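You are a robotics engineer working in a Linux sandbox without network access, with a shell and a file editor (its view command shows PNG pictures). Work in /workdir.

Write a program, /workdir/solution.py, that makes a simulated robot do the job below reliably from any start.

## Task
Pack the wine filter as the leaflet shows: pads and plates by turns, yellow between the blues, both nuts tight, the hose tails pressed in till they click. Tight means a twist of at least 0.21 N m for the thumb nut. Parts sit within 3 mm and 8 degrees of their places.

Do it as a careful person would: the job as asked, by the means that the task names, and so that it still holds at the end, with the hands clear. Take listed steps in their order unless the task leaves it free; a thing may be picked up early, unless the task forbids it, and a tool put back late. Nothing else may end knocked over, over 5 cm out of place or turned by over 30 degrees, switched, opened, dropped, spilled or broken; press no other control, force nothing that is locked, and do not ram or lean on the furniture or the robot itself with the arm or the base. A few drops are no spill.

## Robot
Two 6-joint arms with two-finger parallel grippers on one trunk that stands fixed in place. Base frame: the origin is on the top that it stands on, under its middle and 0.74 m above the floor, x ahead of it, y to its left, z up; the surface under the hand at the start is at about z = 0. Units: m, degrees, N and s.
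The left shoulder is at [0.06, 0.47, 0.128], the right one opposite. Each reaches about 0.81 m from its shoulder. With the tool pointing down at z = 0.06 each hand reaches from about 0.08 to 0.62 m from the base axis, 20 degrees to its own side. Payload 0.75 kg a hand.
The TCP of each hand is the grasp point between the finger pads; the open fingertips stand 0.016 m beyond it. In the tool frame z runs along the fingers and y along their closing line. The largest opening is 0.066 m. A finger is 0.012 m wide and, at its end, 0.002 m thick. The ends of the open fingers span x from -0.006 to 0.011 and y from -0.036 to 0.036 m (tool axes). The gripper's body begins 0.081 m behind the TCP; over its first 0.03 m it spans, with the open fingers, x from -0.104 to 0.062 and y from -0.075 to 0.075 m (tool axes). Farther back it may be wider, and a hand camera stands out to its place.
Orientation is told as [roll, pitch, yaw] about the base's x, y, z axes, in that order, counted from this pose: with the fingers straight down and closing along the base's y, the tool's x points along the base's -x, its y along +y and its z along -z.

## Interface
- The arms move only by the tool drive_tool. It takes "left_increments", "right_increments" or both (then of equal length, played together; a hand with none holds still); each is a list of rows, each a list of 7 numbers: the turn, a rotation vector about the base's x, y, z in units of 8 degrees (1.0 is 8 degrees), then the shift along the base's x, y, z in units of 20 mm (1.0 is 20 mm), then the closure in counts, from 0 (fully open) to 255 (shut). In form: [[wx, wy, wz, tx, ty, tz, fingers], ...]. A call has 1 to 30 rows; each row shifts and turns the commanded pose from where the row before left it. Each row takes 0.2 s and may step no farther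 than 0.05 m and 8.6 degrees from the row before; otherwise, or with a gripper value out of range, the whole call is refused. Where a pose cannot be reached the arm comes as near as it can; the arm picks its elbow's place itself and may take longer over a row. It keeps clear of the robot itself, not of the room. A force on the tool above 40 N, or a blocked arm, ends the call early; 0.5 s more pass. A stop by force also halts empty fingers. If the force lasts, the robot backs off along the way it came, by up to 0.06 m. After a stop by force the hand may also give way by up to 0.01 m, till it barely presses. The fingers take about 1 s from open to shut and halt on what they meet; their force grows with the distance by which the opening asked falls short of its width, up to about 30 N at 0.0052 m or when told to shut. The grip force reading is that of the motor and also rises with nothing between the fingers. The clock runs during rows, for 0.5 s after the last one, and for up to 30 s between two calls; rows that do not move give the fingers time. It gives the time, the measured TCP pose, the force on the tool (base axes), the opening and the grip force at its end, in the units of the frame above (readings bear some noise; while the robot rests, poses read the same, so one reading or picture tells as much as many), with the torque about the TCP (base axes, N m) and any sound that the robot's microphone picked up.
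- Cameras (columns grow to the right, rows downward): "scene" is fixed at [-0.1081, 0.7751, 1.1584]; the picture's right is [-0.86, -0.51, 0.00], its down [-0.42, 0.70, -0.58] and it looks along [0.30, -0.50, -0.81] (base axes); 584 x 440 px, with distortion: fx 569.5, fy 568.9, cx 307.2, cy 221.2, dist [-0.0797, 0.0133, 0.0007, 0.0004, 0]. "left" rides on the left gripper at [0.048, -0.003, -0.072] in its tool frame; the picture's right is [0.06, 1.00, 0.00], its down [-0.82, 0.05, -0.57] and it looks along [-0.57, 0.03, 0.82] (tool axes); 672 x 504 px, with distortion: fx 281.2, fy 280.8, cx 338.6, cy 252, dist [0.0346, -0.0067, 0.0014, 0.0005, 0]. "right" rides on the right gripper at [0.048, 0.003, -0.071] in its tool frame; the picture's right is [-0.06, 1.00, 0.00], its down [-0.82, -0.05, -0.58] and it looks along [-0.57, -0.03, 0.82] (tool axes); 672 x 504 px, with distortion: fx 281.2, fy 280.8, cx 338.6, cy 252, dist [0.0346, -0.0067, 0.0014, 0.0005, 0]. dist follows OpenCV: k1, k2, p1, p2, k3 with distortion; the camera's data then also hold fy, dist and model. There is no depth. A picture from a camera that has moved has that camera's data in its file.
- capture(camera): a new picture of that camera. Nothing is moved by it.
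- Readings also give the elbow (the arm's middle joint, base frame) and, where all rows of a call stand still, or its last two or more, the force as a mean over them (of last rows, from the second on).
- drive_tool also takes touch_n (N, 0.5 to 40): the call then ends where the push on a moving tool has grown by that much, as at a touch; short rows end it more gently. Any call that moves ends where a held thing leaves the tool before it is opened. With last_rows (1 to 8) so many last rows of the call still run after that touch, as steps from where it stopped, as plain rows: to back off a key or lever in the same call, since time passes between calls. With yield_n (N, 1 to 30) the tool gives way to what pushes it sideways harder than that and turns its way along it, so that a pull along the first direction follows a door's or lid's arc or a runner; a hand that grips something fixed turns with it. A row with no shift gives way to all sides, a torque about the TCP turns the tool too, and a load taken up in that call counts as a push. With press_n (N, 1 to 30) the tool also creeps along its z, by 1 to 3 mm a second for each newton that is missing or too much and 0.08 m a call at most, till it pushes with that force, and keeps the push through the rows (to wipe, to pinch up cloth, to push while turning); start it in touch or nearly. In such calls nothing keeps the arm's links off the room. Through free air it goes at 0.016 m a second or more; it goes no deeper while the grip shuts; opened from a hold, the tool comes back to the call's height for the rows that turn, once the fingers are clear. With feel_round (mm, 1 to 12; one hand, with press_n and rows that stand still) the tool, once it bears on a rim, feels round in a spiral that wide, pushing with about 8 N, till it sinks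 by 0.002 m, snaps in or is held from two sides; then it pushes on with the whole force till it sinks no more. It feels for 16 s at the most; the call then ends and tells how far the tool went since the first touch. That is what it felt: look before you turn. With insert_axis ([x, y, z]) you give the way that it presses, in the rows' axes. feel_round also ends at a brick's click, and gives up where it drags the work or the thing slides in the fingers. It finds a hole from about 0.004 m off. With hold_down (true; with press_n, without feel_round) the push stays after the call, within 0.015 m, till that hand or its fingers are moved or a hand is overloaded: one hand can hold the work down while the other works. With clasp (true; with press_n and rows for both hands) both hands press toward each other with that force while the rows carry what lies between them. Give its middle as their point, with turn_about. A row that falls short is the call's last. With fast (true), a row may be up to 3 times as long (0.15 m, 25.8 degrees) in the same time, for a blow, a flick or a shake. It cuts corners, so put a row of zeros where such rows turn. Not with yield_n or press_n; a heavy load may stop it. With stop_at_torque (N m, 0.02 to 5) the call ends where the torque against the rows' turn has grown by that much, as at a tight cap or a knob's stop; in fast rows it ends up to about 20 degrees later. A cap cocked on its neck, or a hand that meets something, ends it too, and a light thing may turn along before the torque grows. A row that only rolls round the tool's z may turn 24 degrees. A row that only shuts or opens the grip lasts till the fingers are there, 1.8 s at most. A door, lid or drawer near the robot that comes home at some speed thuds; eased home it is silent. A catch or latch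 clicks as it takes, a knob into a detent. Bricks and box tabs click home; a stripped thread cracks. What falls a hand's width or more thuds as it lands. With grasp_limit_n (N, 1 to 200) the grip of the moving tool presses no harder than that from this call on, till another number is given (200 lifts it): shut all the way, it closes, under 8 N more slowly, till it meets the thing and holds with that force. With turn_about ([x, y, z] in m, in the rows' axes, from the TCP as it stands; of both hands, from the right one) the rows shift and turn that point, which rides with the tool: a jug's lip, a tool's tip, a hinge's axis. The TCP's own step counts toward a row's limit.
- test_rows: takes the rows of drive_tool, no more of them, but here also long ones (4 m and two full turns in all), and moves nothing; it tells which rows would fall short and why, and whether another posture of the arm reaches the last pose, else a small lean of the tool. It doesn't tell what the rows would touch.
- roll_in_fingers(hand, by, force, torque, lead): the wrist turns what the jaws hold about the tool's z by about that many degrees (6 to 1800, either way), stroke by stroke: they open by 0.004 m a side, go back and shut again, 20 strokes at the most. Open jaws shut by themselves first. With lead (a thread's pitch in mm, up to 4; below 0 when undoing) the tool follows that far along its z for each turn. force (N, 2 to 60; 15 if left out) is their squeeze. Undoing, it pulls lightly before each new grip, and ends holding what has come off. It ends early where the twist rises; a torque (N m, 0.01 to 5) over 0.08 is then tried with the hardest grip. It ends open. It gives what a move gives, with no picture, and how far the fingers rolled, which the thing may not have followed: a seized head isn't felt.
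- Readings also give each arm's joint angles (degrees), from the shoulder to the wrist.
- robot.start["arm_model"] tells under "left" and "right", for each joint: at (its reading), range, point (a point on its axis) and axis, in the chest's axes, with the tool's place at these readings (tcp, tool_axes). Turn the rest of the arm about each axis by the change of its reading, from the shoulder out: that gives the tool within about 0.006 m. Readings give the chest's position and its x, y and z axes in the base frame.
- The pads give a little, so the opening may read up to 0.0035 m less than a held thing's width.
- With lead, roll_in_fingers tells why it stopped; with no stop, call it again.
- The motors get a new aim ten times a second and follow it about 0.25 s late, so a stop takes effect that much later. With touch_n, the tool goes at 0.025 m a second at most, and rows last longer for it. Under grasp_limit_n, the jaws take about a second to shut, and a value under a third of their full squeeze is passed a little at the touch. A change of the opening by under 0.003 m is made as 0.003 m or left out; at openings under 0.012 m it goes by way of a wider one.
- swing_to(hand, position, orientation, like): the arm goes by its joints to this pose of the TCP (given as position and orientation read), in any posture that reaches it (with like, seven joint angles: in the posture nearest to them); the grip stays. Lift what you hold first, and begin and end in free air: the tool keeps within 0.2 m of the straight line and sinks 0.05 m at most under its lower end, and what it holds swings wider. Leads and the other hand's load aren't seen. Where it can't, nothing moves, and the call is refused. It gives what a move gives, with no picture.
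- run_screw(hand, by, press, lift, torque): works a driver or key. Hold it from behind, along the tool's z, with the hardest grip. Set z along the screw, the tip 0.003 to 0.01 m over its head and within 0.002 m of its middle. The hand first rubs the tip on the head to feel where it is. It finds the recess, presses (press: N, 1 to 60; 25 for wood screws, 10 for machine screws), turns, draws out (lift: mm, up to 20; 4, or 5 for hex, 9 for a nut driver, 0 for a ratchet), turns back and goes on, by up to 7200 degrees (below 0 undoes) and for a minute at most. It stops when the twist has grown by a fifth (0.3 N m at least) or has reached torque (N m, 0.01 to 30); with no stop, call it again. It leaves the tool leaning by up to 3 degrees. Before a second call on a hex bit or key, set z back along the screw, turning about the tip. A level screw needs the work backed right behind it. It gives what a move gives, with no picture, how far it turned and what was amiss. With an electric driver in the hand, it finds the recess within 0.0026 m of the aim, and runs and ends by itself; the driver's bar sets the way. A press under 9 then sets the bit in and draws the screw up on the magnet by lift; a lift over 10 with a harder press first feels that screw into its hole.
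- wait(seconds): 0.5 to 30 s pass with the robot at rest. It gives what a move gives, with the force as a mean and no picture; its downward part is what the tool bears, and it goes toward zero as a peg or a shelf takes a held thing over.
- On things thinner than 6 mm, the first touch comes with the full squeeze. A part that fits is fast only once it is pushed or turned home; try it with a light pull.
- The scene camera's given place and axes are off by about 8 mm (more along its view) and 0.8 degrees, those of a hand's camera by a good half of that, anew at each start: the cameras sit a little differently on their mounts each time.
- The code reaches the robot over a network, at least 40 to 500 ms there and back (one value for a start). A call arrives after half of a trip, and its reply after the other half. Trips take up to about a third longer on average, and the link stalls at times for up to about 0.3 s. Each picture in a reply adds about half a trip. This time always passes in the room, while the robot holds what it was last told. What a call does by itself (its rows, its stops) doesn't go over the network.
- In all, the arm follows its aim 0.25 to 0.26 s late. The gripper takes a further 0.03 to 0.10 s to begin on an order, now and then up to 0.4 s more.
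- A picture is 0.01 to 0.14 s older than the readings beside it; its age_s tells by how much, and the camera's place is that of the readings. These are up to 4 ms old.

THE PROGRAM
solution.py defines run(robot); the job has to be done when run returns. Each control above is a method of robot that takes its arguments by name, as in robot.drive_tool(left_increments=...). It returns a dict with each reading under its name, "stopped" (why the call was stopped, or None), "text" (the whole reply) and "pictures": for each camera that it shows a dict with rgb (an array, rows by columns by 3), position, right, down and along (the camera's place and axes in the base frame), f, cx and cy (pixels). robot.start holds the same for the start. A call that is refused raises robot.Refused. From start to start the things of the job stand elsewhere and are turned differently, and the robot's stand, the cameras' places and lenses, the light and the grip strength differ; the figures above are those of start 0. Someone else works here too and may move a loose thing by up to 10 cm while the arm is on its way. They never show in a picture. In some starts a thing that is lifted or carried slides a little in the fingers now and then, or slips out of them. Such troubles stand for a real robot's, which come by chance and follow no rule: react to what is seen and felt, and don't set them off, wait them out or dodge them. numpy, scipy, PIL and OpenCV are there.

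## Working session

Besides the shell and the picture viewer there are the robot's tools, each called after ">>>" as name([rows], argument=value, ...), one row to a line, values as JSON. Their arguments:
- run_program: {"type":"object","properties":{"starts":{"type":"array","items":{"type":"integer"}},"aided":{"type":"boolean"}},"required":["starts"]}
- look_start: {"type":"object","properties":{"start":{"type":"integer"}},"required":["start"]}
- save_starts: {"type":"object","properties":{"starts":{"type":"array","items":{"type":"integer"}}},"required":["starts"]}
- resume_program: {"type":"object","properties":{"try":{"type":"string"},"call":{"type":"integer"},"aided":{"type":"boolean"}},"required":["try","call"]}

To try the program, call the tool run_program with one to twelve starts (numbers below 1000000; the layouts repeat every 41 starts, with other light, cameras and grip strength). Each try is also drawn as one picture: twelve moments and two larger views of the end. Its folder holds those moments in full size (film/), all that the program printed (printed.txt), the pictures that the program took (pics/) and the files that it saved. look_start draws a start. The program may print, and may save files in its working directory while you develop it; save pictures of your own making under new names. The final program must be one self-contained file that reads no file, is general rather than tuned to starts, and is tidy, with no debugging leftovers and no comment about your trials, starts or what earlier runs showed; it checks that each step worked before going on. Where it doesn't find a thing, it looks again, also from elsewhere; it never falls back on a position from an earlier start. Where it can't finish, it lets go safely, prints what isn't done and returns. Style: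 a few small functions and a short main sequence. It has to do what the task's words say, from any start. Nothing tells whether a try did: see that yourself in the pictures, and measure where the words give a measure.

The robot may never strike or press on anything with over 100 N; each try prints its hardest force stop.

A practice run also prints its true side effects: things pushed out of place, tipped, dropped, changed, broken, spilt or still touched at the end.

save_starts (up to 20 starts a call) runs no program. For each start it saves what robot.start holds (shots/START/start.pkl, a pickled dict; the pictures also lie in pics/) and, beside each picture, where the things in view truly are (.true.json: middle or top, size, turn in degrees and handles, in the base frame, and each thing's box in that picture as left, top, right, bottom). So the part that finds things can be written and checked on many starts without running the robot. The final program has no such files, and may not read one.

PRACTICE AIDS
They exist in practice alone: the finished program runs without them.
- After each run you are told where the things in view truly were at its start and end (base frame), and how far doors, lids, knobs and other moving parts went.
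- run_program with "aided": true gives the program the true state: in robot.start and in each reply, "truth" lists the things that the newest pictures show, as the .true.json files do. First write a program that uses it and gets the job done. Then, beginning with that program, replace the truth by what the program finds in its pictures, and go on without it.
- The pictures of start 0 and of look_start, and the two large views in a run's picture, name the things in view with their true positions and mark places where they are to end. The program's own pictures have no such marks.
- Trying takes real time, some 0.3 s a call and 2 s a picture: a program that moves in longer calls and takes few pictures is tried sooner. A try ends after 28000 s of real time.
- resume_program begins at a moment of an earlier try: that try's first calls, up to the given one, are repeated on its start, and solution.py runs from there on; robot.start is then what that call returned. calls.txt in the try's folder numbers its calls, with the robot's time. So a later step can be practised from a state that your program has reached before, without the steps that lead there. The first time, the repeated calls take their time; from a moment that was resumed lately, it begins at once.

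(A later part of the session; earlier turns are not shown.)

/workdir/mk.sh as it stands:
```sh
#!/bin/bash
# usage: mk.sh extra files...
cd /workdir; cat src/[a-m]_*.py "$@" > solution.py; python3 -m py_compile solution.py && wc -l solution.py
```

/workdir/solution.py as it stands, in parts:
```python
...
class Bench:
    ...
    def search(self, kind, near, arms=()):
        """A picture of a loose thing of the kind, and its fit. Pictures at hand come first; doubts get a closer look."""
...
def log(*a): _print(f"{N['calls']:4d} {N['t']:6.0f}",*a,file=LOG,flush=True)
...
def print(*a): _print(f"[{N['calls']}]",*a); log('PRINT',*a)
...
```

>>> run_program(starts=[14,43,44,45,48,46])

```text
start 14: the program ran to its end; ended at 1569 s after 837 calls; force stops 0; side effects: none; picture: runs/032_start14/film.png
truly, at the start (base frame, m): filter pad middle [0.275, 0.301, 0.018], turned -75.0 degrees; blue filter plate middle [0.121, -0.246, 0.02], turned -93.0 degrees; filter pad middle [0.359, 0.324, 0.018], turned -75.0 degrees; yellow filter plate middle [0.294, -0.256, 0.02], turned -93.0 degrees; filter pad middle [0.443, 0.347, 0.018], turned -75.0 degrees; blue filter plate middle [0.208, -0.251, 0.02], turned -93.0 degrees; filter pad middle [0.527, 0.37, 0.018], turned -75.0 degrees; pressure plate middle [0.381, -0.261, 0.028], turned -93.0 degrees; thick washer middle [0.244, 0.098, 0.018], turned -100.0 degrees; thick washer middle [0.219, -0.052, 0.018], turned -100.0 degrees; thumb nut middle [0.276, 0.165, 0.016], turned -123.0 degrees; hose tail middle [0.235, 0.047, 0.033], turned -100.0 degrees; thumb nut middle [0.209, -0.109, 0.016], turned -100.0 degrees; hose tail middle [0.227, -0.001, 0.033], turned -100.0 degrees; fittings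 block middle [0.231, 0.023, 0.01], turned -100.0 degrees; leaflet middle [0.596, -0.095, 0.133], turned -103.0 degrees
truly, at the end (base frame, m): filter pad middle [0.325, 0.017, 0.032], turned -89.0 degrees; blue filter plate middle [0.325, 0.016, 0.038], turned -89.0 degrees; filter pad middle [0.325, 0.016, 0.044], turned -89.0 degrees; yellow filter plate middle [0.324, 0.016, 0.05], turned -90.0 degrees; filter pad middle [0.324, 0.016, 0.056], turned -89.0 degrees; blue filter plate middle [0.323, 0.017, 0.062], turned -89.0 degrees; filter pad middle [0.324, 0.017, 0.068], turned -89.0 degrees; pressure plate middle [0.323, 0.017, 0.082], turned -89.0 degrees; thick washer middle [0.323, 0.089, 0.084], turned -108.0 degrees; thumb nut middle [0.323, 0.088, 0.093], turned -159.0 degrees; hose tail middle [0.323, -0.007, 0.107], turned -143.0 degrees; thumb nut middle [0.325, -0.056, 0.094], turned -103.0 degrees; hose tail middle [0.323, 0.041, 0.107], turned -107.0 degrees; pad rest middle [0.401, 0.336, 0.008], turned -75.0 degrees; plate rest middle [0.251, -0.254, 0.008], turned -93.0 degrees; fittings block middle [0.228, 0.023, 0.01], turned -99.0 degrees
[47] filter pad: TEST DROP
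[151] yellow filter plate: TEST DROP
[251] filter pad: TEST DROP
[295] pressure plate: TEST DROP
[340] thick washer: TEST DROP
[380] thick washer: TEST DROP
[427] thumb nut: TEST DROP
[439] thumb nut: the hand did not get down to it
[555] thumb nut: TEST DROP
[675] thumb nut: tight at 0.36 N m
[697] thumb nut: tight at 0.34 N m
[714] hose tail: TEST DROP
[787] hose tail: TEST DROP
[835] The filter is packed.

start 43: the program ran to its end; ended at 1527 s after 805 calls; force stops 0; side effects: none; picture: runs/032_start43/film.png
truly, at the start (base frame, m): filter pad middle [0.193, 0.326, 0.018], turned -91.0 degrees; blue filter plate middle [0.135, -0.261, 0.02], turned -89.0 degrees; filter pad middle [0.28, 0.324, 0.018], turned -91.0 degrees; yellow filter plate middle [0.309, -0.257, 0.02], turned -89.0 degrees; filter pad middle [0.367, 0.322, 0.018], turned -91.0 degrees; blue filter plate middle [0.222, -0.259, 0.02], turned -89.0 degrees; filter pad middle [0.454, 0.32, 0.018], turned -91.0 degrees; pressure plate middle [0.396, -0.255, 0.028], turned -89.0 degrees; thick washer middle [0.133, 0.099, 0.018], turned -93.0 degrees; thick washer middle [0.125, -0.053, 0.018], turned -93.0 degrees; thumb nut middle [0.136, 0.157, 0.016], turned -93.0 degrees; hose tail middle [0.13, 0.047, 0.033], turned -93.0 degrees; thumb nut middle [0.122, -0.111, 0.016], turned -93.0 degrees; hose tail middle [0.128, -0.001, 0.033], turned -93.0 degrees; fittings block middle [0.129, 0.023, 0.01], turned -93.0 degrees; pad rest middle [0.323, 0.323, 0.008], turned -91.0 degrees
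truly, at the end (base frame, m): filter pad middle [0.259, 0.045, 0.032], turned -96.0 degrees; blue filter plate middle [0.259, 0.045, 0.038], turned -96.0 degrees; filter pad middle [0.26, 0.044, 0.044], turned -96.0 degrees; yellow filter plate middle [0.26, 0.043, 0.05], turned -96.0 degrees; filter pad middle [0.259, 0.045, 0.068], turned -96.0 degrees; blue filter plate middle [0.26, 0.045, 0.062], turned -96.0 degrees; filter pad middle [0.26, 0.043, 0.056], turned -96.0 degrees; pressure plate middle [0.26, 0.045, 0.082], turned -96.0 degrees; thick washer middle [0.267, 0.117, 0.084], turned 169.0 degrees; thick washer middle [0.252, -0.027, 0.084], turned -101.0 degrees; thumb nut middle [0.267, 0.116, 0.094], turned -74.0 degrees; hose tail middle [0.262, 0.069, 0.107], turned -141.0 degrees; thumb nut middle [0.252, -0.027, 0.094], turned -69.0 degrees; hose tail middle [0.257, 0.021, 0.107], turned -105.0 degrees; pad rest middle [0.323, 0.323, 0.008], turned -91.0 degrees; plate rest middle [0.266, -0.258, 0.008], turned -89.0 degrees
[46] filter pad: TEST DROP
[140] yellow filter plate: TEST DROP
[256] filter pad: TEST DROP
[298] pressure plate: TEST DROP
[346] thick washer: TEST DROP
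[385] thick washer: TEST DROP
[424] thumb nut: TEST DROP
[529] thumb nut: TEST DROP
[644] thumb nut: tight at 0.36 N m
[668] thumb nut: tight at 0.39 N m
[684] hose tail: TEST DROP
[752] hose tail: TEST DROP
[803] The filter is packed.

start 44: the program ran to its end; ended at 2874 s after 1106 calls; force stops 0; side effects: none; picture: runs/032_start44/film.png
truly, at the start (base frame, m): filter pad middle [0.308, 0.265, 0.018], turned -81.0 degrees; blue filter plate middle [0.213, -0.333, 0.02], turned -78.0 degrees; filter pad middle [0.394, 0.279, 0.018], turned -81.0 degrees; yellow filter plate middle [0.383, -0.298, 0.02], turned -78.0 degrees; filter pad middle [0.48, 0.293, 0.018], turned -81.0 degrees; blue filter plate middle [0.298, -0.315, 0.02], turned -78.0 degrees; filter pad middle [0.565, 0.307, 0.018], turned -81.0 degrees; pressure plate middle [0.469, -0.28, 0.028], turned -78.0 degrees; thick washer middle [0.261, 0.058, 0.018], turned -103.0 degrees; thick washer middle [0.227, -0.091, 0.018], turned -103.0 degrees; thumb nut middle [0.261, 0.128, 0.016], turned 92.0 degrees; hose tail middle [0.249, 0.007, 0.033], turned -103.0 degrees; thumb nut middle [0.214, -0.147, 0.016], turned -103.0 degrees; hose tail middle [0.239, -0.04, 0.033], turned -103.0 degrees; fittings block middle [0.244, -0.017, 0.01], turned -103.0 degrees; pad rest middle [0.437, 0.286, 0.008], turned -81.0 degrees
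truly, at the end (base frame, m): filter pad middle [0.369, -0.032, 0.032], turned -94.0 degrees; blue filter plate middle [0.369, -0.032, 0.038], turned -94.0 degrees; filter pad middle [0.369, -0.032, 0.044], turned -94.0 degrees; yellow filter plate middle [0.369, -0.032, 0.05], turned -94.0 degrees; filter pad middle [0.369, -0.032, 0.056], turned -94.0 degrees; blue filter plate middle [0.368, -0.032, 0.062], turned -94.0 degrees; filter pad middle [0.368, -0.031, 0.068], turned -94.0 degrees; pressure plate middle [0.369, -0.033, 0.082], turned -94.0 degrees; thumb nut middle [0.374, 0.04, 0.094], turned 120.0 degrees; hose tail middle [0.293, -0.044, 0.009], turned 88.0 degrees; thumb nut middle [0.364, -0.103, 0.094], turned -78.0 degrees; hose tail middle [0.37, -0.009, 0.107], turned -144.0 degrees; plate rest middle [0.341, -0.306, 0.008], turned -78.0 degrees; pad rest middle [0.437, 0.286, 0.008], turned -81.0 degrees; fittings block middle [0.244, -0.018, 0.01], turned -103.0 degrees
[47] filter pad: TEST DROP
[142] yellow filter plate: TEST DROP
[248] filter pad: TEST DROP
[299] pressure plate: TEST DROP
[342] thick washer: TEST DROP
[386] thick washer: TEST DROP
[424] thumb nut: TEST DROP
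[536] thumb nut: TEST DROP
[650] thumb nut: tight at 0.37 N m
[668] thumb nut: tight at 0.35 N m
[683] hose tail: TEST DROP
[734] hose tail: no hand can get at it
[742] hose tail: no hand can get at it
[750] hose tail: no hand can get at it
[786] hose tail: no hand can get at it
[794] hose tail: no hand can get at it
[802] hose tail: no hand can get at it
[810] hose tail: no hand can get at it
[818] hose tail: no hand can get at it
[820] hose tail: the hose tail could not be put on
[838] hose tail: no hand can get at it
[846] hose tail: no hand can get at it
[886] hose tail: no hand can get at it
[894] hose tail: no hand can get at it
[902] hose tail: no hand can get at it
[938] hose tail: no hand can get at it
[946] hose tail: no hand can get at it
[984] hose tail: no hand can get at it
[986] hose tail: the hose tail could not be put on
[994] hose tail: no hand can get at it
[1014] hose tail: no hand can get at it
[1022] hose tail: no hand can get at it
[1030] hose tail: no hand can get at it
[1038] hose tail: no hand can get at it
[1046] hose tail: no hand can get at it
[1062] hose tail: no hand can get at it
[1100] hose tail: no hand can get at it
[1102] Stopped: the hose tail could not be put on. Not done: put_on hose tail; press_home hose tail

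start 45: the program ran to its end; ended at 1735 s after 854 calls; force stops 0; side effects: none; picture: runs/032_start45/film.png
truly, at the start (base frame, m): filter pad middle [0.283, 0.299, 0.018], turned -94.0 degrees; blue filter plate middle [0.151, -0.245, 0.02], turned -98.0 degrees; filter pad middle [0.37, 0.292, 0.018], turned -94.0 degrees; yellow filter plate middle [0.324, -0.268, 0.02], turned -98.0 degrees; filter pad middle [0.457, 0.286, 0.018], turned -94.0 degrees; blue filter plate middle [0.237, -0.257, 0.02], turned -98.0 degrees; filter pad middle [0.544, 0.279, 0.018], turned -94.0 degrees; pressure plate middle [0.415, -0.251, 0.028], turned -103.0 degrees; thick washer middle [0.192, 0.114, 0.018], turned -82.0 degrees; thick washer middle [0.213, -0.037, 0.018], turned -82.0 degrees; thumb nut middle [0.185, 0.171, 0.016], turned -82.0 degrees; hose tail middle [0.199, 0.062, 0.033], turned -82.0 degrees; thumb nut middle [0.21, -0.111, 0.016], turned -72.0 degrees; hose tail middle [0.206, 0.015, 0.033], turned -82.0 degrees; pad rest middle [0.414, 0.289, 0.008], turned -94.0 degrees; fittings block middle [0.202, 0.039, 0.01], turned -82.0 degrees
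truly, at the end (base frame, m): filter pad middle [0.342, 0.03, 0.032], turned -100.0 degrees; blue filter plate middle [0.343, 0.029, 0.038], turned -100.0 degrees; filter pad middle [0.343, 0.029, 0.044], turned -100.0 degrees; yellow filter plate middle [0.343, 0.029, 0.05], turned -100.0 degrees; filter pad middle [0.342, 0.029, 0.056], turned -100.0 degrees; blue filter plate middle [0.343, 0.029, 0.062], turned -100.0 degrees; pressure plate middle [0.342, 0.03, 0.082], turned -99.0 degrees; thick washer middle [0.354, 0.1, 0.083], turned -76.0 degrees; thumb nut middle [0.33, -0.042, 0.093], turned -102.0 degrees; hose tail middle [0.346, 0.053, 0.107], turned -86.0 degrees; thumb nut middle [0.355, 0.1, 0.093], turned -107.0 degrees; hose tail middle [0.338, 0.006, 0.107], turned -71.0 degrees; plate rest middle [0.28, -0.262, 0.008], turned -98.0 degrees; pad rest middle [0.414, 0.289, 0.008], turned -94.0 degrees; fittings block middle [0.202, 0.037, 0.01], turned -83.0 degrees; leaflet middle [0.619, -0.12, 0.133], turned -98.0 degrees
[48] filter pad: TEST DROP
[160] yellow filter plate: TEST DROP
[276] filter pad: TEST DROP
[327] pressure plate: TEST DROP
[375] thick washer: TEST DROP
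[414] thick washer: TEST DROP
[451] thumb nut: TEST DROP
[569] thumb nut: TEST DROP
[689] thumb nut: tight at 0.36 N m
[719] thumb nut: tight at 0.35 N m
[734] hose tail: TEST DROP
[797] hose tail: TEST DROP
[852] The filter is packed.

start 48: the program ran to its end; ended at 1369 s after 799 calls; force stops 0; side effects: none; picture: runs/032_start48/film.png
truly, at the start (base frame, m): filter pad middle [0.271, 0.363, 0.018], turned -84.0 degrees; blue filter plate middle [0.123, -0.233, 0.02], turned -82.0 degrees; filter pad middle [0.358, 0.372, 0.018], turned -84.0 degrees; yellow filter plate middle [0.296, -0.209, 0.02], turned -82.0 degrees; filter pad middle [0.445, 0.38, 0.018], turned -84.0 degrees; blue filter plate middle [0.21, -0.221, 0.02], turned -82.0 degrees; filter pad middle [0.531, 0.389, 0.018], turned -84.0 degrees; pressure plate middle [0.382, -0.197, 0.028], turned -82.0 degrees; thick washer middle [0.266, 0.172, 0.018], turned -104.0 degrees; thick washer middle [0.23, 0.025, 0.018], turned -104.0 degrees; thumb nut middle [0.252, 0.223, 0.013], turned -127.0 degrees; hose tail middle [0.254, 0.122, 0.033], turned -104.0 degrees; thumb nut middle [0.201, -0.043, 0.016], turned -39.0 degrees; hose tail middle [0.242, 0.075, 0.033], turned -104.0 degrees; pad rest middle [0.401, 0.376, 0.008], turned -84.0 degrees; fittings block middle [0.248, 0.099, 0.01], turned -104.0 degrees
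truly, at the end (base frame, m): filter pad middle [0.345, 0.083, 0.032], turned -100.0 degrees; blue filter plate middle [0.345, 0.084, 0.038], turned 80.0 degrees; filter pad middle [0.345, 0.084, 0.044], turned -100.0 degrees; yellow filter plate middle [0.344, 0.085, 0.05], turned -100.0 degrees; filter pad middle [0.344, 0.083, 0.056], turned -100.0 degrees; blue filter plate middle [0.344, 0.084, 0.062], turned -100.0 degrees; filter pad middle [0.344, 0.084, 0.068], turned -100.0 degrees; pressure plate middle [0.344, 0.085, 0.082], turned -100.0 degrees; thick washer middle [0.356, 0.155, 0.084], turned -109.0 degrees; thick washer middle [0.332, 0.013, 0.084], turned -110.0 degrees; thumb nut middle [0.357, 0.155, 0.094], turned -127.0 degrees; hose tail middle [0.348, 0.108, 0.107], turned -106.0 degrees; thumb nut middle [0.331, 0.013, 0.094], turned -44.0 degrees; hose tail middle [0.34, 0.061, 0.107], turned -4.0 degrees; pad rest middle [0.401, 0.376, 0.008], turned -84.0 degrees; plate rest middle [0.252, -0.215, 0.008], turned -82.0 degrees
[47] filter pad: TEST DROP
[144] yellow filter plate: TEST DROP
[244] filter pad: TEST DROP
[284] pressure plate: TEST DROP
[334] thick washer: TEST DROP
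[383] thick washer: TEST DROP
[425] thumb nut: TEST DROP
[539] thumb nut: TEST DROP
[665] thumb nut: tight at 0.33 N m
[686] thumb nut: tight at 0.34 N m
[704] hose tail: TEST DROP
[755] hose tail: TEST DROP
[797] The filter is packed.

start 46: the program ran to its end; ended at 1468 s after 864 calls; force stops 0; side effects: none; picture: runs/032_start46/film.png
truly, at the start (base frame, m): filter pad middle [0.357, 0.298, 0.018], turned -92.0 degrees; blue filter plate middle [0.163, -0.266, 0.02], turned -94.0 degrees; filter pad middle [0.444, 0.295, 0.018], turned -92.0 degrees; yellow filter plate middle [0.337, -0.277, 0.02], turned -94.0 degrees; filter pad middle [0.531, 0.292, 0.018], turned -92.0 degrees; blue filter plate middle [0.25, -0.271, 0.02], turned -94.0 degrees; filter pad middle [0.618, 0.289, 0.018], turned -92.0 degrees; pressure plate middle [0.423, -0.282, 0.028], turned -94.0 degrees; thick washer middle [0.212, 0.101, 0.018], turned -106.0 degrees; thick washer middle [0.17, -0.045, 0.018], turned -106.0 degrees; thumb nut middle [0.228, 0.157, 0.016], turned -106.0 degrees; hose tail middle [0.198, 0.051, 0.033], turned -106.0 degrees; thumb nut middle [0.154, -0.101, 0.016], turned -106.0 degrees; hose tail middle [0.184, 0.005, 0.033], turned -106.0 degrees; plate rest middle [0.293, -0.274, 0.008], turned -94.0 degrees; fittings block middle [0.191, 0.028, 0.01], turned -106.0 degrees
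truly, at the end (base frame, m): filter pad middle [0.339, 0.0, 0.032], turned -98.0 degrees; blue filter plate middle [0.338, 0.001, 0.038], turned -99.0 degrees; filter pad middle [0.339, 0.001, 0.044], turned -99.0 degrees; yellow filter plate middle [0.339, 0.001, 0.05], turned -99.0 degrees; filter pad middle [0.339, 0.0, 0.056], turned -98.0 degrees; blue filter plate middle [0.339, 0.002, 0.062], turned -98.0 degrees; filter pad middle [0.339, 0.001, 0.068], turned -99.0 degrees; pressure plate middle [0.339, 0.0, 0.082], turned -99.0 degrees; thick washer middle [0.349, 0.073, 0.084], turned -108.0 degrees; thumb nut middle [0.349, 0.072, 0.094], turned -109.0 degrees; hose tail middle [0.343, 0.024, 0.107], turned -77.0 degrees; thumb nut middle [0.328, -0.07, 0.094], turned -163.0 degrees; hose tail middle [0.335, -0.023, 0.107], turned -86.0 degrees; plate rest middle [0.293, -0.274, 0.008], turned -94.0 degrees; pad rest middle [0.488, 0.294, 0.008], turned -92.0 degrees; fittings block middle [0.19, 0.026, 0.01], turned -106.0 degrees
[47] filter pad: TEST DROP
[155] yellow filter plate: TEST DROP
[276] filter pad: TEST DROP
[329] pressure plate: TEST DROP
[367] thick washer: TEST DROP
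[411] thick washer: TEST DROP
[456] thumb nut: TEST DROP
[575] thumb nut: TEST DROP
[591] thumb nut: stopped in row 4 (right hand): the held thing left the tool; the commanded pose is now the measured one
[711] thumb nut: tight at 0.34 N m
[733] thumb nut: tight at 0.34 N m
[750] hose tail: TEST DROP
[806] hose tail: TEST DROP
[862] The filter is packed.
```

```bash
cd /workdir && for s in 14 43 45 48 46 44; do echo == $s; sed -n '/STEP 16/,$p' runs/032_start$s/log.txt | grep "plan\|search tail" | cut -c1-130 | head -14; done; cat tmp/stat.py | head -40
```

```text
== 14
 699   1311   v117 search tail (242.4 52.0 10.1 h0 t0.1) d [0.1 -0.1 0.0 | -3.6 -6.0 -0.9] s0.85 n81
 699   1311   plan left lean 0 x 2 (242.4 52.0 10.1 h-0 t0.0) (332.3 46.8 85.0 h0 t0.0)
 718   1340   v134 search tail (233.8 3.6 10.0 h-0 t0.2) d [0.1 0.1 -0.0 | 1.8 -0.4 -1.0] s0.70 n68
 721   1353   v135 search tail (232.5 4.8 11.1 h-0 t0.3) d [0.1 0.1 -0.0 | -1.4 1.1 1.1] s0.87 n82
 721   1353   plan left lean 0 x 2 (232.6 4.7 11.1 h0 t0.0) (332.3 46.8 85.0 h0 t0.0)
 746   1396   plan left lean 0 x 2 (332.3 46.8 83.5 h0 t0.0) (332.3 46.8 83.5 h0 t0.0)
 756   1411   plan left lean 0 x 2 (332.3 46.8 83.5 h0 t0.0) (332.3 46.8 83.5 h0 t0.0)
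 768   1438   v144 search tail (241.4 54.7 9.9 h0 t0.2) d [0.1 -0.2 0.0 | -2.6 -3.3 -1.1] s0.77 n74
 771   1448   v145 search tail (239.4 52.8 10.9 h0 t0.3) d [-0.2 0.5 0.0 | -2.1 -2.0 1.0] s0.82 n77
 771   1448   plan right lean -12 x 0 (239.5 52.8 10.9 h0 t0.0) (333.2 -1.2 85.0 h0 t0.0)
 792   1492   v148 search tail (241.3 52.6 6.2 h-0 t0.3) d [-0.0 -0.3 -0.0 | 3.3 0.6 -4.8] s0.70 n71
 794   1496   v149 search tail (239.6 51.9 10.8 h-0 t0.1) d [-0.0 0.3 0.0 | -1.7 -0.7 4.6] s0.83 n78
 794   1496   plan right lean -12 x 0 (239.6 51.9 10.8 h0 t0.0) (333.2 -1.2 85.0 h0 t0.0)
 821   1542   plan right lean 0 x 2 (333.2 -1.2 83.5 h0 t0.0) (333.2 -1.2 83.5 h0 t0.0)
== 43
 670   1291   v115 search tail (127.1 41.8 10.0 h-0 t0.4) d [0.1 -0.4 -0.0 | -4.9 -8.2 -1.0] s0.74 n71
 672   1298   v130 search tail (126.2 41.7 10.5 h-0 t0.1) d [0.0 0.5 0.0 | -0.9 -0.1 0.5] s0.81 n76
 672   1298   plan left lean 0 x 2 (126.2 41.7 10.5 h0 t0.0) (255.2 64.2 85.0 h-0 t0.0)
 688   1320   v133 search tail (127.1 41.5 8.6 h-0 t0.7) d [0.1 -0.7 -0.0 | 1.1 -0.5 -2.4] s0.73 n74
 690   1324   v134 search tail (126.5 41.8 10.4 h-0 t0.2) d [0.1 0.6 0.0 | -0.7 0.4 1.8] s0.86 n81
 690   1324   plan left lean 0 x 2 (126.4 41.8 10.4 h0 t0.0) (255.2 64.2 85.0 h-0 t0.0)
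 715   1360   plan left lean 0 x 2 (255.2 64.2 83.5 h-0 t0.0) (255.2 64.2 83.5 h-0 t0.0)
 727   1378   plan left lean 0 x 2 (255.2 64.2 83.5 h-0 t0.0) (255.2 64.2 83.5 h-0 t0.0)
 735   1391   v133 search tail (122.5 -5.8 8.6 h-0 t0.2) d [0.2 -0.1 -0.0 | 0.5 0.2 -2.4] s0.79 n76
 738   1401   v143 search tail (121.3 -5.5 11.4 h-0 t0.1) d [-0.1 -0.0 -0.0 | -1.2 0.3 2.7] s0.77 n72
 738   1401   plan left lean 0 x 2 (121.2 -5.5 11.4 h-0 t0.0) (249.0 16.6 85.0 h-0 t0.0)
 757   1442   v146 search tail (122.4 -4.9 9.3 h-0 t0.8) d [0.5 -0.6 -0.0 | 0.4 1.1 -1.7] s0.66 n67
 759   1447   v147 search tail (121.3 -5.0 10.5 h0 t0.2) d [-0.4 0.7 0.0 | -1.2 -0.1 1.1] s0.80 n75
 759   1447   plan left lean 0 x 2 (121.3 -5.1 10.4 h-0 t0.0) (249.0 16.6 85.0 h-0 t0.0)
== 45
 721   1506   v120 search tail (190.6 61.0 10.7 h-0 t0.3) d [-0.0 -0.3 -0.0 | 0.6 -1.0 -0.3] s0.84 n81
 721   1506   plan left lean 0 x 2 (190.5 61.0 10.7 h0 t0.0) (338.3 52.3 85.0 h0 t0.0)
 738   1538   v137 search tail (190.9 59.0 9.7 h0 t0.6) d [-0.4 -0.5 0.0 | 0.9 -1.0 -1.3] s0.77 n78
 740   1542   v138 search tail (190.6 58.2 10.3 h0 t0.1) d [0.4 0.4 0.0 | -0.2 -0.7 0.6] s0.89 n84
 740   1542   plan left lean 0 x 2 (190.6 58.3 10.3 h0 t0.0) (338.3 52.3 85.0 h0 t0.0)
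 762   1578   plan left lean 0 x 2 (338.3 52.3 83.5 h0 t0.0) (338.3 52.3 83.5 h0 t0.0)
 774   1598   plan left lean 0 x 2 (338.3 52.3 83.5 h0 t0.0) (338.3 52.3 83.5 h0 t0.0)
 782   1613   v137 search tail (197.0 11.1 7.5 h-0 t0.3) d [0.0 -0.3 -0.0 | 1.0 -0.9 -3.5] s0.75 n72
 784   1618   v147 search tail (195.9 12.1 10.5 h-0 t0.2) d [-0.2 0.3 0.0 | -1.1 1.0 3.0] s0.88 n82
 784   1618   plan left lean 0 x 2 (195.9 12.2 10.5 h-0 t0.0) (329.9 5.0 85.0 h0 t0.0)
 801   1643   v150 search tail (196.6 12.5 8.1 h-0 t0.3) d [0.1 0.3 -0.0 | 0.6 0.5 -2.9] s0.83 n78
 801   1643   plan left lean 0 x 2 (196.7 12.4 8.1 h-0 t0.0) (329.9 5.0 85.0 h0 t0.0)
 829   1689   plan left lean 0 x 2 (329.9 5.0 83.5 h0 t0.0) (329.9 5.0 83.5 h0 t0.0)
 842   1711   plan left lean 0 x 2 (329.9 5.0 83.5 h0 t0.0) (329.9 5.0 83.5 h0 t0.0)
== 48
 688   1205   v115 search tail (259.1 125.4 11.9 h-0 t0.8) d [0.1 -0.8 -0.0 | 3.1 1.4 0.9] s0.79 n76
 690   1210   v130 search tail (258.7 126.9 10.3 h-0 t0.3) d [-0.1 1.0 0.0 | -0.4 1.5 -1.6] s0.85 n79
 690   1210   plan left lean 0 x 2 (258.8 126.9 10.3 h-0 t0.0) (353.5 114.4 85.0 h0 t0.0)
 708   1232   v133 search tail (258.5 128.9 9.9 h-0 t0.4) d [0.1 0.4 -0.0 | 0.5 0.9 -1.1] s0.76 n77
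 710   1235   v134 search tail (258.2 128.3 10.6 h-0 t0.0) d [-0.1 -0.4 -0.0 | -0.3 -0.6 0.7] s0.84 n79
 710   1235   plan left lean 0 x 2 (258.2 128.3 10.6 h-0 t0.0) (353.5 114.4 85.0 h0 t0.0)
 732   1263   plan left lean 0 x 2 (353.5 114.4 83.5 h0 t0.0) (353.5 114.4 83.5 h0 t0.0)
 740   1275   v133 search tail (248.0 81.7 9.2 h0 t0.1) d [-0.1 -0.1 0.0 | 2.0 -0.3 -1.8] s0.75 n73
 742   1280   v142 search tail (246.7 83.0 10.3 h0 t0.1) d [0.2 0.0 0.0 | -1.2 1.3 1.1] s0.85 n80
 742   1280   plan left lean -12 x 0 (246.7 82.9 10.3 h-0 t0.0) (346.1 67.0 85.0 h0 t0.0)
 759   1300   v145 search tail (184.7 144.9 9.5 h-135 t90.9) d [101.4 43.3 -100.5 | 10.7 14.9 -1.5] s0.80 n55
 761   1305   v146 search tail (184.2 144.7 10.6 h-134 t91.0) d [0.1 -0.1 0.8 | -0.5 -0.3 1.1] s0.68 n66
 761   1305   plan left lean 48 x 10 (184.2 144.7 10.6 h46 t91.0) (346.1 67.0 85.0 h75 t0.0)
 789   1352   plan left lean 0 x 2 (346.1 67.0 83.5 h0 t0.0) (346.1 67.0 83.5 h0 t0.0)
== 46
 735   1271   v127 search tail (202.9 50.8 11.0 h-0 t0.6) d [0.3 -0.5 -0.0 | 2.9 0.8 0.0] s0.79 n76
 737   1277   v142 search tail (202.2 50.3 10.9 h-0 t0.0) d [-0.3 0.5 -0.0 | -0.8 -0.5 -0.1] s0.88 n83
 737   1277   plan left lean 0 x 2 (202.2 50.3 10.9 h0 t0.0) (347.3 26.7 85.0 h0 t0.0)
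 754   1298   v145 search tail (201.7 51.3 9.5 h-0 t0.6) d [-0.5 0.3 -0.0 | 1.7 -0.7 -1.5] s0.77 n77
 756   1301   v146 search tail (201.5 50.7 10.6 h0 t0.3) d [0.2 -0.3 0.0 | -0.2 -0.6 1.1] s0.87 n81
 756   1301   plan left lean 0 x 2 (201.5 50.8 10.6 h0 t0.0) (347.3 26.7 85.0 h0 t0.0)
 781   1332   plan left lean 0 x 2 (347.3 26.7 83.5 h0 t0.0) (347.3 26.7 83.5 h0 t0.0)
 791   1346   v145 search tail (189.5 5.4 10.0 h-0 t0.3) d [-0.3 -0.1 -0.0 | 1.5 -0.6 -1.0] s0.79 n78
 793   1350   v154 search tail (188.8 5.1 10.7 h-0 t0.2) d [0.4 -0.0 0.0 | -0.7 -0.3 0.7] s0.84 n79
 793   1350   plan right lean 0 x 2 (188.8 5.1 10.7 h0 t0.0) (341.0 -20.9 85.0 h0 t0.0)
 811   1385   v157 search tail (188.9 3.1 8.8 h-0 t0.3) d [-0.3 0.2 -0.0 | 0.9 -0.9 -2.2] s0.79 n76
 813   1389   v158 search tail (188.1 3.1 11.0 h-0 t0.1) d [0.2 -0.1 0.0 | -0.8 0.0 2.3] s0.87 n82
 813   1389   plan right lean 0 x 2 (188.2 3.1 11.0 h0 t0.0) (341.0 -20.9 85.0 h0 t0.0)
 843   1434   plan right lean 0 x 2 (341.0 -20.9 83.5 h0 t0.0) (341.0 -20.9 83.5 h0 t0.0)
== 44
 670   1385   v111 search tail (250.4 7.0 9.5 h-0 t0.5) d [-0.5 -0.1 -0.0 | 2.4 1.0 -1.5] s0.85 n81
 670   1385   plan right lean 0 x 2 (250.3 7.2 9.5 h0 t0.0) (370.4 -7.6 85.0 h-45 t0.0)
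 688   1425   v128 search tail (238.6 -41.0 9.3 h0 t0.2) d [0.1 0.1 0.0 | 0.6 -1.0 -1.7] s0.82 n77
 688   1425   plan right lean 0 x 2 (238.6 -41.0 9.3 h-0 t0.0) (370.4 -7.6 85.0 h-45 t0.0)
 719   1485   plan right lean 0 x 2 (370.4 -7.6 83.5 h-0 t0.0) (370.4 -7.6 83.5 h-0 t0.0)
 732   1518   v137 search tail (269.2 -43.1 10.1 h-4 t86.1) d [3.5 86.1 -3.0 | -12.8 6.9 -0.9] s0.74 n78
 734   1524   v138 search tail (269.4 -42.5 9.2 h-2 t89.1) d [0.1 3.0 1.9 | 0.2 0.6 -0.9] s0.69 n67
 740   1542   v140 search tail (269.7 -42.1 5.9 h-5 t84.6) d [0.8 84.6 -7.1 | -12.3 7.9 -5.1] s0.72 n75
 742   1547   v141 search tail (269.2 -42.4 9.9 h-2 t89.7) d [4.4 4.9 3.1 | -0.5 -0.3 4.0] s0.73 n70
 748   1566   v143 search tail (269.8 -42.3 5.8 h-5 t84.1) d [0.8 84.2 -7.3 | -12.2 7.7 -5.2] s0.75 n78
 750   1572   v144 search tail (269.1 -42.7 10.1 h-2 t89.7) d [4.4 5.3 3.4 | -0.6 -0.5 4.3] s0.74 n71
 784   1710   v157 search tail (268.8 -42.6 9.1 h-5 t87.6) d [3.9 87.5 -3.3 | -15.2 9.4 -1.9] s0.72 n75
 786   1716   v158 search tail (269.2 -42.6 9.9 h-2 t89.8) d [-0.3 2.2 2.7 | 0.4 -0.0 0.7] s0.71 n72
 792   1736   v160 search tail (269.2 -42.9 7.5 h-4 t84.3) d [3.1 84.3 -2.7 | -12.8 7.1 -3.5] s0.75 n78
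import sys,re,glob
import numpy as np
for f in sorted(sum((glob.glob(f'/workdir/runs/{p}*/log.txt') for p in sys.argv[2:]),[])):
    L=open(f).read().split('\n'); name=f.split('/')[-2]; steps=[]; 
    for l in L:
        if ' STEP ' in l: steps.append([l])
        elif steps: steps[-1].append(l)
    o=[]
    for s in steps:
        h=s[0]
        if sys.argv[1]=='t' and 'tighten' in h: 
            m=[round(100*float(re.search(r' m (\S+)',l)[1])) for l in s if ' roll ' in l]; o.append(f'{len(m)}:'+','.join(map(str,m[-6:])))
        if sys.argv[1]=='r' and 'run_down' in h: 
            m=[round(float(re.search(r'\((\S+) (\S+) (\S+) h',l)[3])) for l in s if ' roll ' in l]; n=[float(re.search(r'\((\S+) (\S+) (\S+) h',l)[3]) for l in s if 'grip_nut' in l]; o.append(' '.join(f'{b:.0f}{a-18-b:+.0f}' for a,b in zip(m,n))+' |')
        if sys.argv[1]=='w' and 'put_on' in h: o.append(str(sum('wiggled' in l for l in s)))
        if sys.argv[1]=='m' and 'put_on' in h:
            d=[[float(x) for x in re.search(r'\| (.*?)\]',l)[1].split()] for l in s if 'in_hand' in l][:1]; o.append(f'{d[0][2]:.0f}' if d else '-')
        if sys.argv[1]=='s' and 'put_on' in h:
            d=[re.search(r'(\S+)\] s0(\S+)',l) for l in s if 'sighted' in l]; o.append('/'.join(f'{float(x[1]):.0f}s{x[2][1:]}' for x in d))
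    print(name[4:],*o)
```

View /workdir/runs/032_start44/film.png

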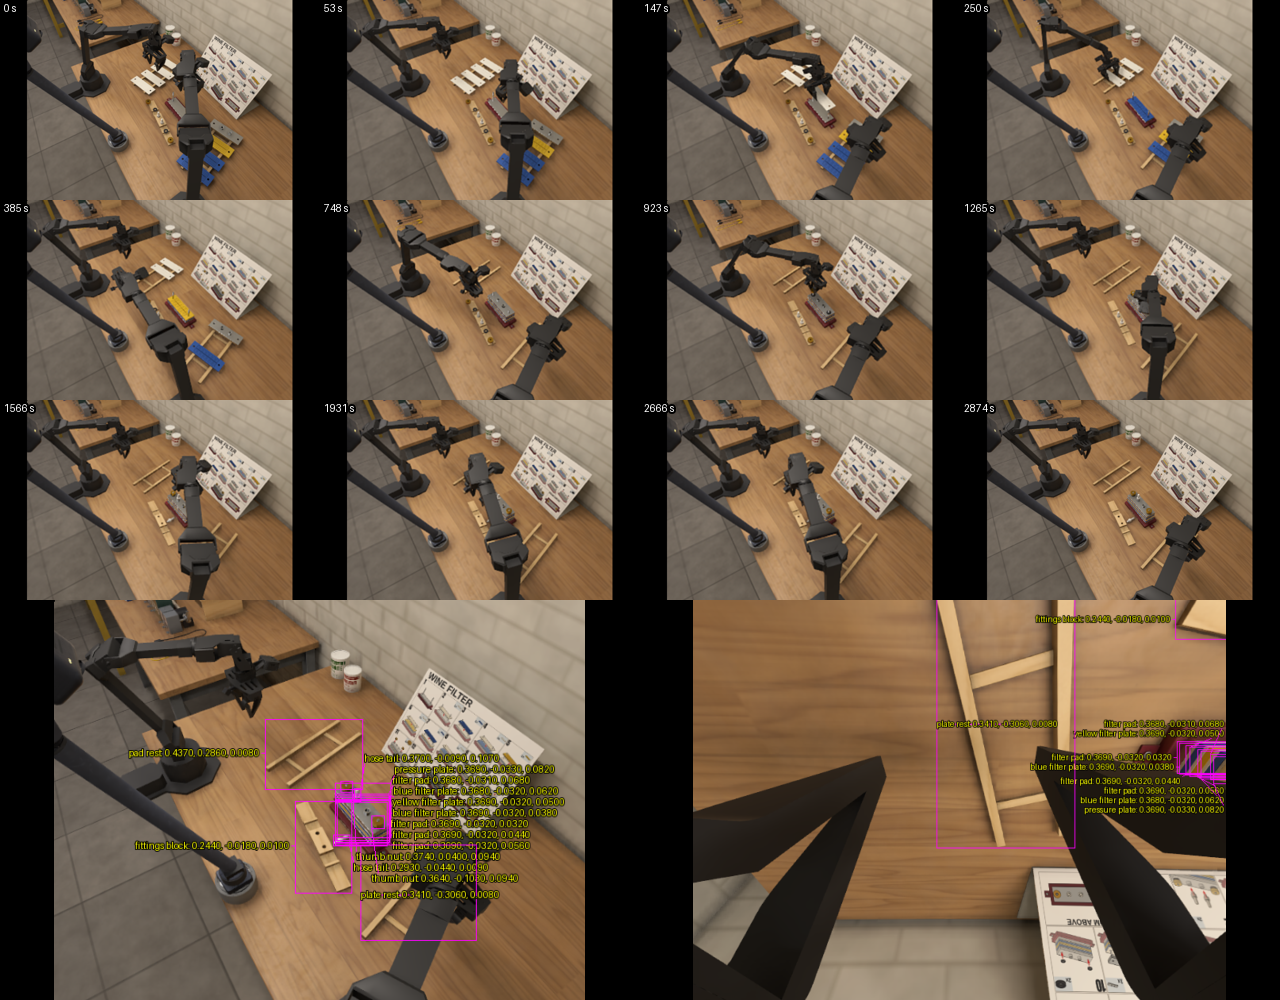

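```bash
cd /workdir && python3 tmp/stat.py r 032; python3 tmp/stat.py t 032; python3 tmp/stat.py w 032; awk '$1>=560 && $1<=625' runs/032_start46/log.txt | cut -c1-150; grep -c UNSETTLED runs/032_*/log.txt; for f in runs/032_*; do sed -n '/STEP 11/,/STEP 16/p' $f/log.txt | grep -B1 UNSETTLED | grep -A1 grip_nut | grep UNS; done | cut -c1-120
```

```text
start14 93+2 92-1 91+2 90-0 89+1 88+0 87+2 | 94+0 93+1 91-1 90+2 89-1 88-0 87+3 |
start43 94-1 93-2 92+2 91-2 90+1 88+1 87+1 | 94+0 92-1 91-1 90-2 89+1 88-0 87+3 |
start44 93-1 92-5 91-3 90-2 89-4 88+2 87-2 | 94+1 94-4 92+1 91-3 90-1 88+2 88+1 |
start45 94+1 92+0 92-4 91+0 89+2 88+0 87+0 | 93+1 92-4 91-2 90-2 89-3 88+0 87-2 |
start46 93+3 93+0 91-2 91+1 89+1 88-2 87+1 | 94+0 92+2 91+2 90+0 89-1 88+2 87+1 |
start48 94+1 93+0 92-0 90+0 89-1 88+1 87+1 | 94+1 93-3 92-0 90-1 90-5 89-1 88+2 |
start14 10:26,28,31,33,35,39 11:21,26,25,34,33,34
start43 6:22,28,30,33,36,38 11:28,18,2,36,38,43
start44 5:15,26,35,36,41 5:23,23,31,39,36
start45 16:25,38,27,33,35,40 17:4,30,30,33,35,38
start46 10:30,23,30,33,35,33 11:23,29,31,31,34,37
start48 10:27,30,33,29,34,37 10:23,25,31,31,34,38
start14 1 2 1 1 1 1 1 1 1 1 1 1 1 1
start43 1 1 1 2 1 2 1 1 1 1 1 1 1 1
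start44 1 1 1 1 1 1 1 1 1 1 1 1 1 0 0 0
start45 2 1 1 2 1 1 1 1 1 1 1 1 1 1
start46 1 1 1 2 1 1 1 1 1 1 1 1 1 1
start48 1 3 1 1 1 1 1 2 2 1 1 1 1 1
 562    994   v121 search nut (161.4 -101.2 9.9 h0 t0.5) d [0.1 -0.5 0.1 | -0.6 0.8 -1.1] s0.92 n88
 562    994   plan right lean 0 x 0 (161.3 -101.2 9.9 h0 t0.0) (334.6 -68.4 97.4 h0 t0.0)
 565    999   v122 pick nut (161.2 -101.2 9.0 h0 t0.3) d [-0.3 -0.2 0.0 | -0.1 -0.0 -0.9] s0.85 n83
 567   1000   v123 pick nut (161.1 -100.9 8.6 h0 t0.6) d [0.6 -0.1 -0.0 | -0.1 0.3 -0.3] s0.81 n79
 572   1007   shut 28.1 [-1.1 -1.4  4. ]
 572   1007   picked [-0.2 0.2 0.1 | 0.9 0.5 -0.1]
 575   1011   shut 0.0 [ 0.4  0.4 -5.7]
 575   1011 PRINT thumb nut: TEST DROP
 579   1017   v124 search nut (164.4 -101.6 6.9 h0 t1.0) d [0.5 0.9 0.0 | 0.4 0.4 -4.1] s0.93 n91
 579   1017   plan right lean 0 x 0 (164.5 -101.7 6.9 h0 t0.0) (334.6 -68.4 97.4 h0 t0.0)
 582   1022   v125 pick nut (163.8 -101.2 8.3 h0 t0.6) d [0.6 -0.1 0.0 | -0.8 0.5 1.4] s0.84 n82
 584   1024   v126 pick nut (164.0 -101.0 8.5 h0 t0.9) d [0.8 -0.4 0.0 | 0.3 0.3 0.2] s0.81 n78
 590   1031   shut 28.1 [-0.2 -5.3  1.7]
 590   1031   picked [-0.2 0.3 0.4 | -0.0 0.4 -0.9]
 591   1033   REPLY stopped in row 4 (right hand): the held thing left the tool; the commanded pose is now the measured one heard None
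 591   1033 PRINT thumb nut: stopped in row 4 (right hand): the held thing left the tool; the commanded pose is now the measured one
 595   1038   v127 search nut (163.9 -101.4 8.7 h0 t0.8) d [0.2 0.8 0.0 | -0.1 0.6 -2.3] s0.92 n90
 595   1038   plan right lean 0 x 0 (164.0 -101.4 8.7 h60 t0.0) (334.6 -68.4 97.4 h0 t0.0)
 598   1045   v128 pick nut (164.2 -100.8 7.9 h60 t0.9) d [0.8 -0.5 0.0 | 0.3 0.6 -0.8] s0.86 n82
 600   1046   v129 pick nut (164.1 -101.3 8.2 h60 t0.2) d [0.1 0.2 -0.0 | -0.1 -0.4 0.3] s0.83 n80
 606   1054   shut 28.1 [-1.2 -0.3  0.2]
 606   1054   picked [-0.2 0.4 -0.0 | 0.8 -0.3 0.9]
 609   1060   v130 in_hand nut (0.6 -0.0 18.6 h-0 t179.7) d [0.0 -0.1 0.0 | -0.2 0.3 -0.3] s0.75 n53
 609   1060   v130 in_hand nut (0.2 0.0 18.9 h-0 t179.4) d [0.0 -1.0 0.0 | -0.6 0.3 -0.0] s0.79 n56
 612   1068   wiggled [-0.1 -0.2 0.0 | -0.0 0.2 -2.3] [1.8 0.5 1.4]
 613   1068   v131 in_hand nut (0.6 -0.0 18.6 h-0 t179.7) d [-0.0 -0.1 0.0 | 0.0 -0.0 -0.1] s0.76 n54
 613   1068   v131 in_hand nut (0.3 -0.0 18.7 h-0 t179.5) d [-0.0 -0.7 -0.0 | -0.2 -0.0 0.1] s0.78 n56
 616   1071   v132 sighted nut (334.5 -68.4 93.6 h82 t0.1) d [0.1 -0.1 -0.0 | -0.1 -0.0 -0.4] s0.81 n79
 616   1071 STEP 13 run_down thumb nut -72 real 885
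 618   1074   plan right lean 0 x 0 (334.6 -68.4 94.0 h0 t0.0) (334.6 -68.4 94.0 h0 t0.0)
 622   1079   v133 grip_nut nut (334.3 -68.4 93.7 h82 t0.0) d [0.0 0.0 0.0 | -0.3 0.0 3.7] s0.76 n74
 624   1082   shut 29.2 [-0.1 -0.6 -1. ]
runs/032_start14/log.txt:3
runs/032_start43/log.txt:2
runs/032_start44/log.txt:1
runs/032_start45/log.txt:4
runs/032_start46/log.txt:4
runs/032_start48/log.txt:2
 498    859   UNSETTLED [-0.1 0.0 -0.1 | -1.9 0.2 1.6] [ 3.1 -3.9 -2.8]
```

```bash
cd /workdir && cat > tmp/an33.py <<'E'
import re,glob,numpy as np
rows=[]
for f in sorted(glob.glob('runs/02[58]_*/log.txt')+glob.glob('runs/03[12]_*/log.txt')):
    steps=[]
    for l in open(f):
        if ' STEP ' in l: steps.append([l])
        elif steps: steps[-1].append(l)
    o=[]
    for s in steps:
        m=[float(re.search(r' m (\S+)',l)[1]) for l in s if ' roll ' in l]
        if 'run_down' in s[0] and len(m)>2: o.append(f'free {np.median(m[:-1]):+.2f}/{max(m[:-1]):+.2f}')
        if 'tighten' in s[0]: o.append('['+' '.join(f'{100*x:.0f}' for x in m[:4])+']')
    if o: print(f.split('/')[1],*o)
E
python3 tmp/an33.py; ./mk.sh; awk 'length>125' solution.py | wc -l; python3 -m pyflakes solution.py 2>&1 | head
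```

```text
025_start11 free +0.04/+0.05 free +0.03/+0.06 [13 21 21 26] [11 5 19 21]
025_start14 free +0.01/+0.05 free +0.04/+0.06 [21 27 30 32] [22 20 18 25]
025_start16 free +0.04/+0.05 free +0.04/+0.06 [22 23 30 34] [13 12 20 23]
025_start17 free +0.04/+0.05 free +0.04/+0.05 [18 26 22 6] [19 14 27 30]
025_start19 free +0.03/+0.06 free -0.01/+0.08 [16 15 24 25] [9 1 0 5]
025_start20 free +0.03/+0.08 free +0.06/+0.08 [25 29 32 31] [21 19 24 31]
025_start22 free +0.04/+0.06 free +0.06/+0.09 [20 23 24 27] [22 19 4 16]
025_start25 free +0.03/+0.06 free +0.03/+0.04 [21 28 32 32] [13 18 22 26]
025_start26 free +0.05/+0.07 free +0.04/+0.06 [23 20 28 32] [17 18 22 28]
025_start27 free +0.01/+0.04 free +0.03/+0.09 [19 22 29 31] [21 21 23 30]
025_start28 free -0.07/+0.07 free +0.04/+0.09 [18 20 21 27] [8 11 9 11]
025_start7 free +0.03/+0.04 free +0.04/+0.07 [21 23 26 26] [16 20 27 28]
028_start19 free +0.04/+0.09 free +0.05/+0.06 [16 12 23 26] [2 12 30 27]
028_start20 free +0.04/+0.05 free +0.04/+0.06 [15 22 21 26] [17 15 21 25]
028_start20532 free +0.01/+0.03 free +0.03/+0.07 [16 30 30 34] [15 22 24 20]
028_start28 free +0.02/+0.07 free +0.01/+0.08 [18 24 25 32] [13 22 24 34]
028_start33 free +0.03/+0.04 free +0.07/+0.10 [16 29 28 22] [14 23 25 28]
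028_start34 free +0.03/+0.05 free +0.01/+0.06 [19 25 26 35] [19 17 23 27]
028_start41038 free +0.05/+0.07 free +0.02/+0.08 [13 25 34 32] [17 24 28 28]
028_start4129 free +0.04/+0.08 free +0.04/+0.05 [14 25 29 29] [8 20 17 22]
028_start500235 free +0.03/+0.05 free +0.04/+0.05 [30 30 34 38] [9 16 24 31]
028_start777028 free +0.04/+0.08 free +0.05/+0.09 [19 19 26 17] [12 20 24 27]
028_start902039 free +0.04/+0.09 free +0.06/+0.08 [17 26 23 32] [14 17 17 20]
031_start42 free +0.07/+0.09 free +0.07/+0.10 [30 16 30 37] [25 36 30 35]
031_start48 free +0.01/+0.04 free +0.04/+0.06
032_start14 free -0.01/+0.04 free +0.04/+0.05 [21 23 24 23] [16 24 24 20]
032_start43 free +0.01/+0.05 free +0.06/+0.07 [22 28 30 33] [18 14 21 30]
032_start44 free +0.04/+0.06 free +0.05/+0.10 [15 26 35 36] [23 23 31 39]
032_start45 free +0.00/+0.07 free +0.05/+0.08 [19 5 24 24] [13 14 20 19]
032_start46 free +0.05/+0.09 free +0.04/+0.06 [15 18 20 23] [13 14 21 23]
032_start48 free +0.02/+0.05 free +0.04/+0.09 [16 20 19 27] [5 13 18 20]
1099 solution.py
2
python3.13: No module named pyflakes
```

```bash
cd /workdir && awk 'length>125 {print FILENAME": "FNR": "$0}' src/*.py; awk 'length>120' solution.py | wc -l; python3 - <<'E'
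import ast,re,collections
s=open('solution.py').read(); t=ast.parse(s)
c=collections.Counter(re.findall(r'[A-Za-z_]\w*',s))
names=set()
for n in ast.walk(t):
    if isinstance(n,(ast.FunctionDef,ast.ClassDef)): names.add(n.name)
    if isinstance(n,ast.Name) and isinstance(n.ctx,ast.Store): names.add(n.id)
    if isinstance(n,ast.Attribute) and isinstance(n.ctx,ast.Store): names.add(n.attr)
    if isinstance(n,ast.arg): names.add(n.arg)
print([n for n in names if c[n]<2])
for f in ast.walk(t):
    if isinstance(f,ast.FunctionDef):
        used={n.id for n in ast.walk(f) if isinstance(n,ast.Name) and isinstance(n.ctx,ast.Load)}
        un=[a.arg for a in f.args.args if a.arg not in used]+[n.id for n in ast.walk(f) if isinstance(n,ast.Name) and isinstance(n.ctx,ast.Store) and n.id not in used and n.id!='_']
        if un: print(f.name,un)
print(max((f.end_lineno-f.lineno,f.name) for f in ast.walk(t) if isinstance(f,ast.FunctionDef)))
E
grep -n "open(\|pickle\|truth\|start[0-9]\|import" solution.py
```

```text
src/e_bench.py: 95:         for yaw, x, distance in ((0, 0, 0.18), (75, 50, 0.14), (0, 72, 0.1), (0, -50, 0.1), (-90, -50, 0.14), (-90, 0, 0.09)):
src/f_steps.py: 71:     hand = kept_above(shift(z=3 * MM) @ level(*goal[:2, 3], seat.z * MM, heading(goal)) @ inv(held), (seat.z + 4) * MM, arm.width)
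8
['__add__']
(21, 'pick')
7:import contextlib
8:import functools
9:import itertools
10:from collections import namedtuple
12:import cv2
13:import numpy as np
14:from scipy.spatial import ConvexHull
15:from scipy.spatial.transform import Rotation
```

```bash
cd /workdir && awk 'length>120 {print FILENAME": "FNR": "$0}' src/*.py
```

```text
src/b_things.py: 24:     tip = [(5, 0, 16), (-5, 0, 16), (5, 2, 16), (-5, 2, 16), (13.6, 0, -31), (13.6, 26, -31), (-20, 4, -30), (-20, 26, -30)]
src/c_vision2.py: 40:     scores = np.dstack([cv2.filter2D(plan, -1, footprint(carry(turn("z", yaw), outline)[:, :2] / cell)) for yaw in yaws])
src/e_bench.py: 53:         """A picture of a loose thing of the kind, and its fit. Pictures at hand come first; doubts get a closer look."""
src/e_bench.py: 62:                 if found and kind is not FILTER and (found.support < 0.8 or found.count < 60 or tilt(found.pose) > 8 * DEG):
src/e_bench.py: 75:         """Locates a thing, but takes neither the leaflet nor the filter for a part, nor the pressure plate for a pad."""
src/e_bench.py: 95:         for yaw, x, distance in ((0, 0, 0.18), (75, 50, 0.14), (0, 72, 0.1), (0, -50, 0.1), (-90, -50, 0.14), (-90, 0, 0.09)):
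src/f_steps.py: 57:     for aside in np.array([(0, 0), (0, 0), (1, 0), (-1, 0), (0, 1), (0, -1), (1, 1), (-1, -1), (1, -1), (-1, 1)]) * 1.4 * MM:
src/f_steps.py: 71:     hand = kept_above(shift(z=3 * MM) @ level(*goal[:2, 3], seat.z * MM, heading(goal)) @ inv(held), (seat.z + 4) * MM, arm.width)
```

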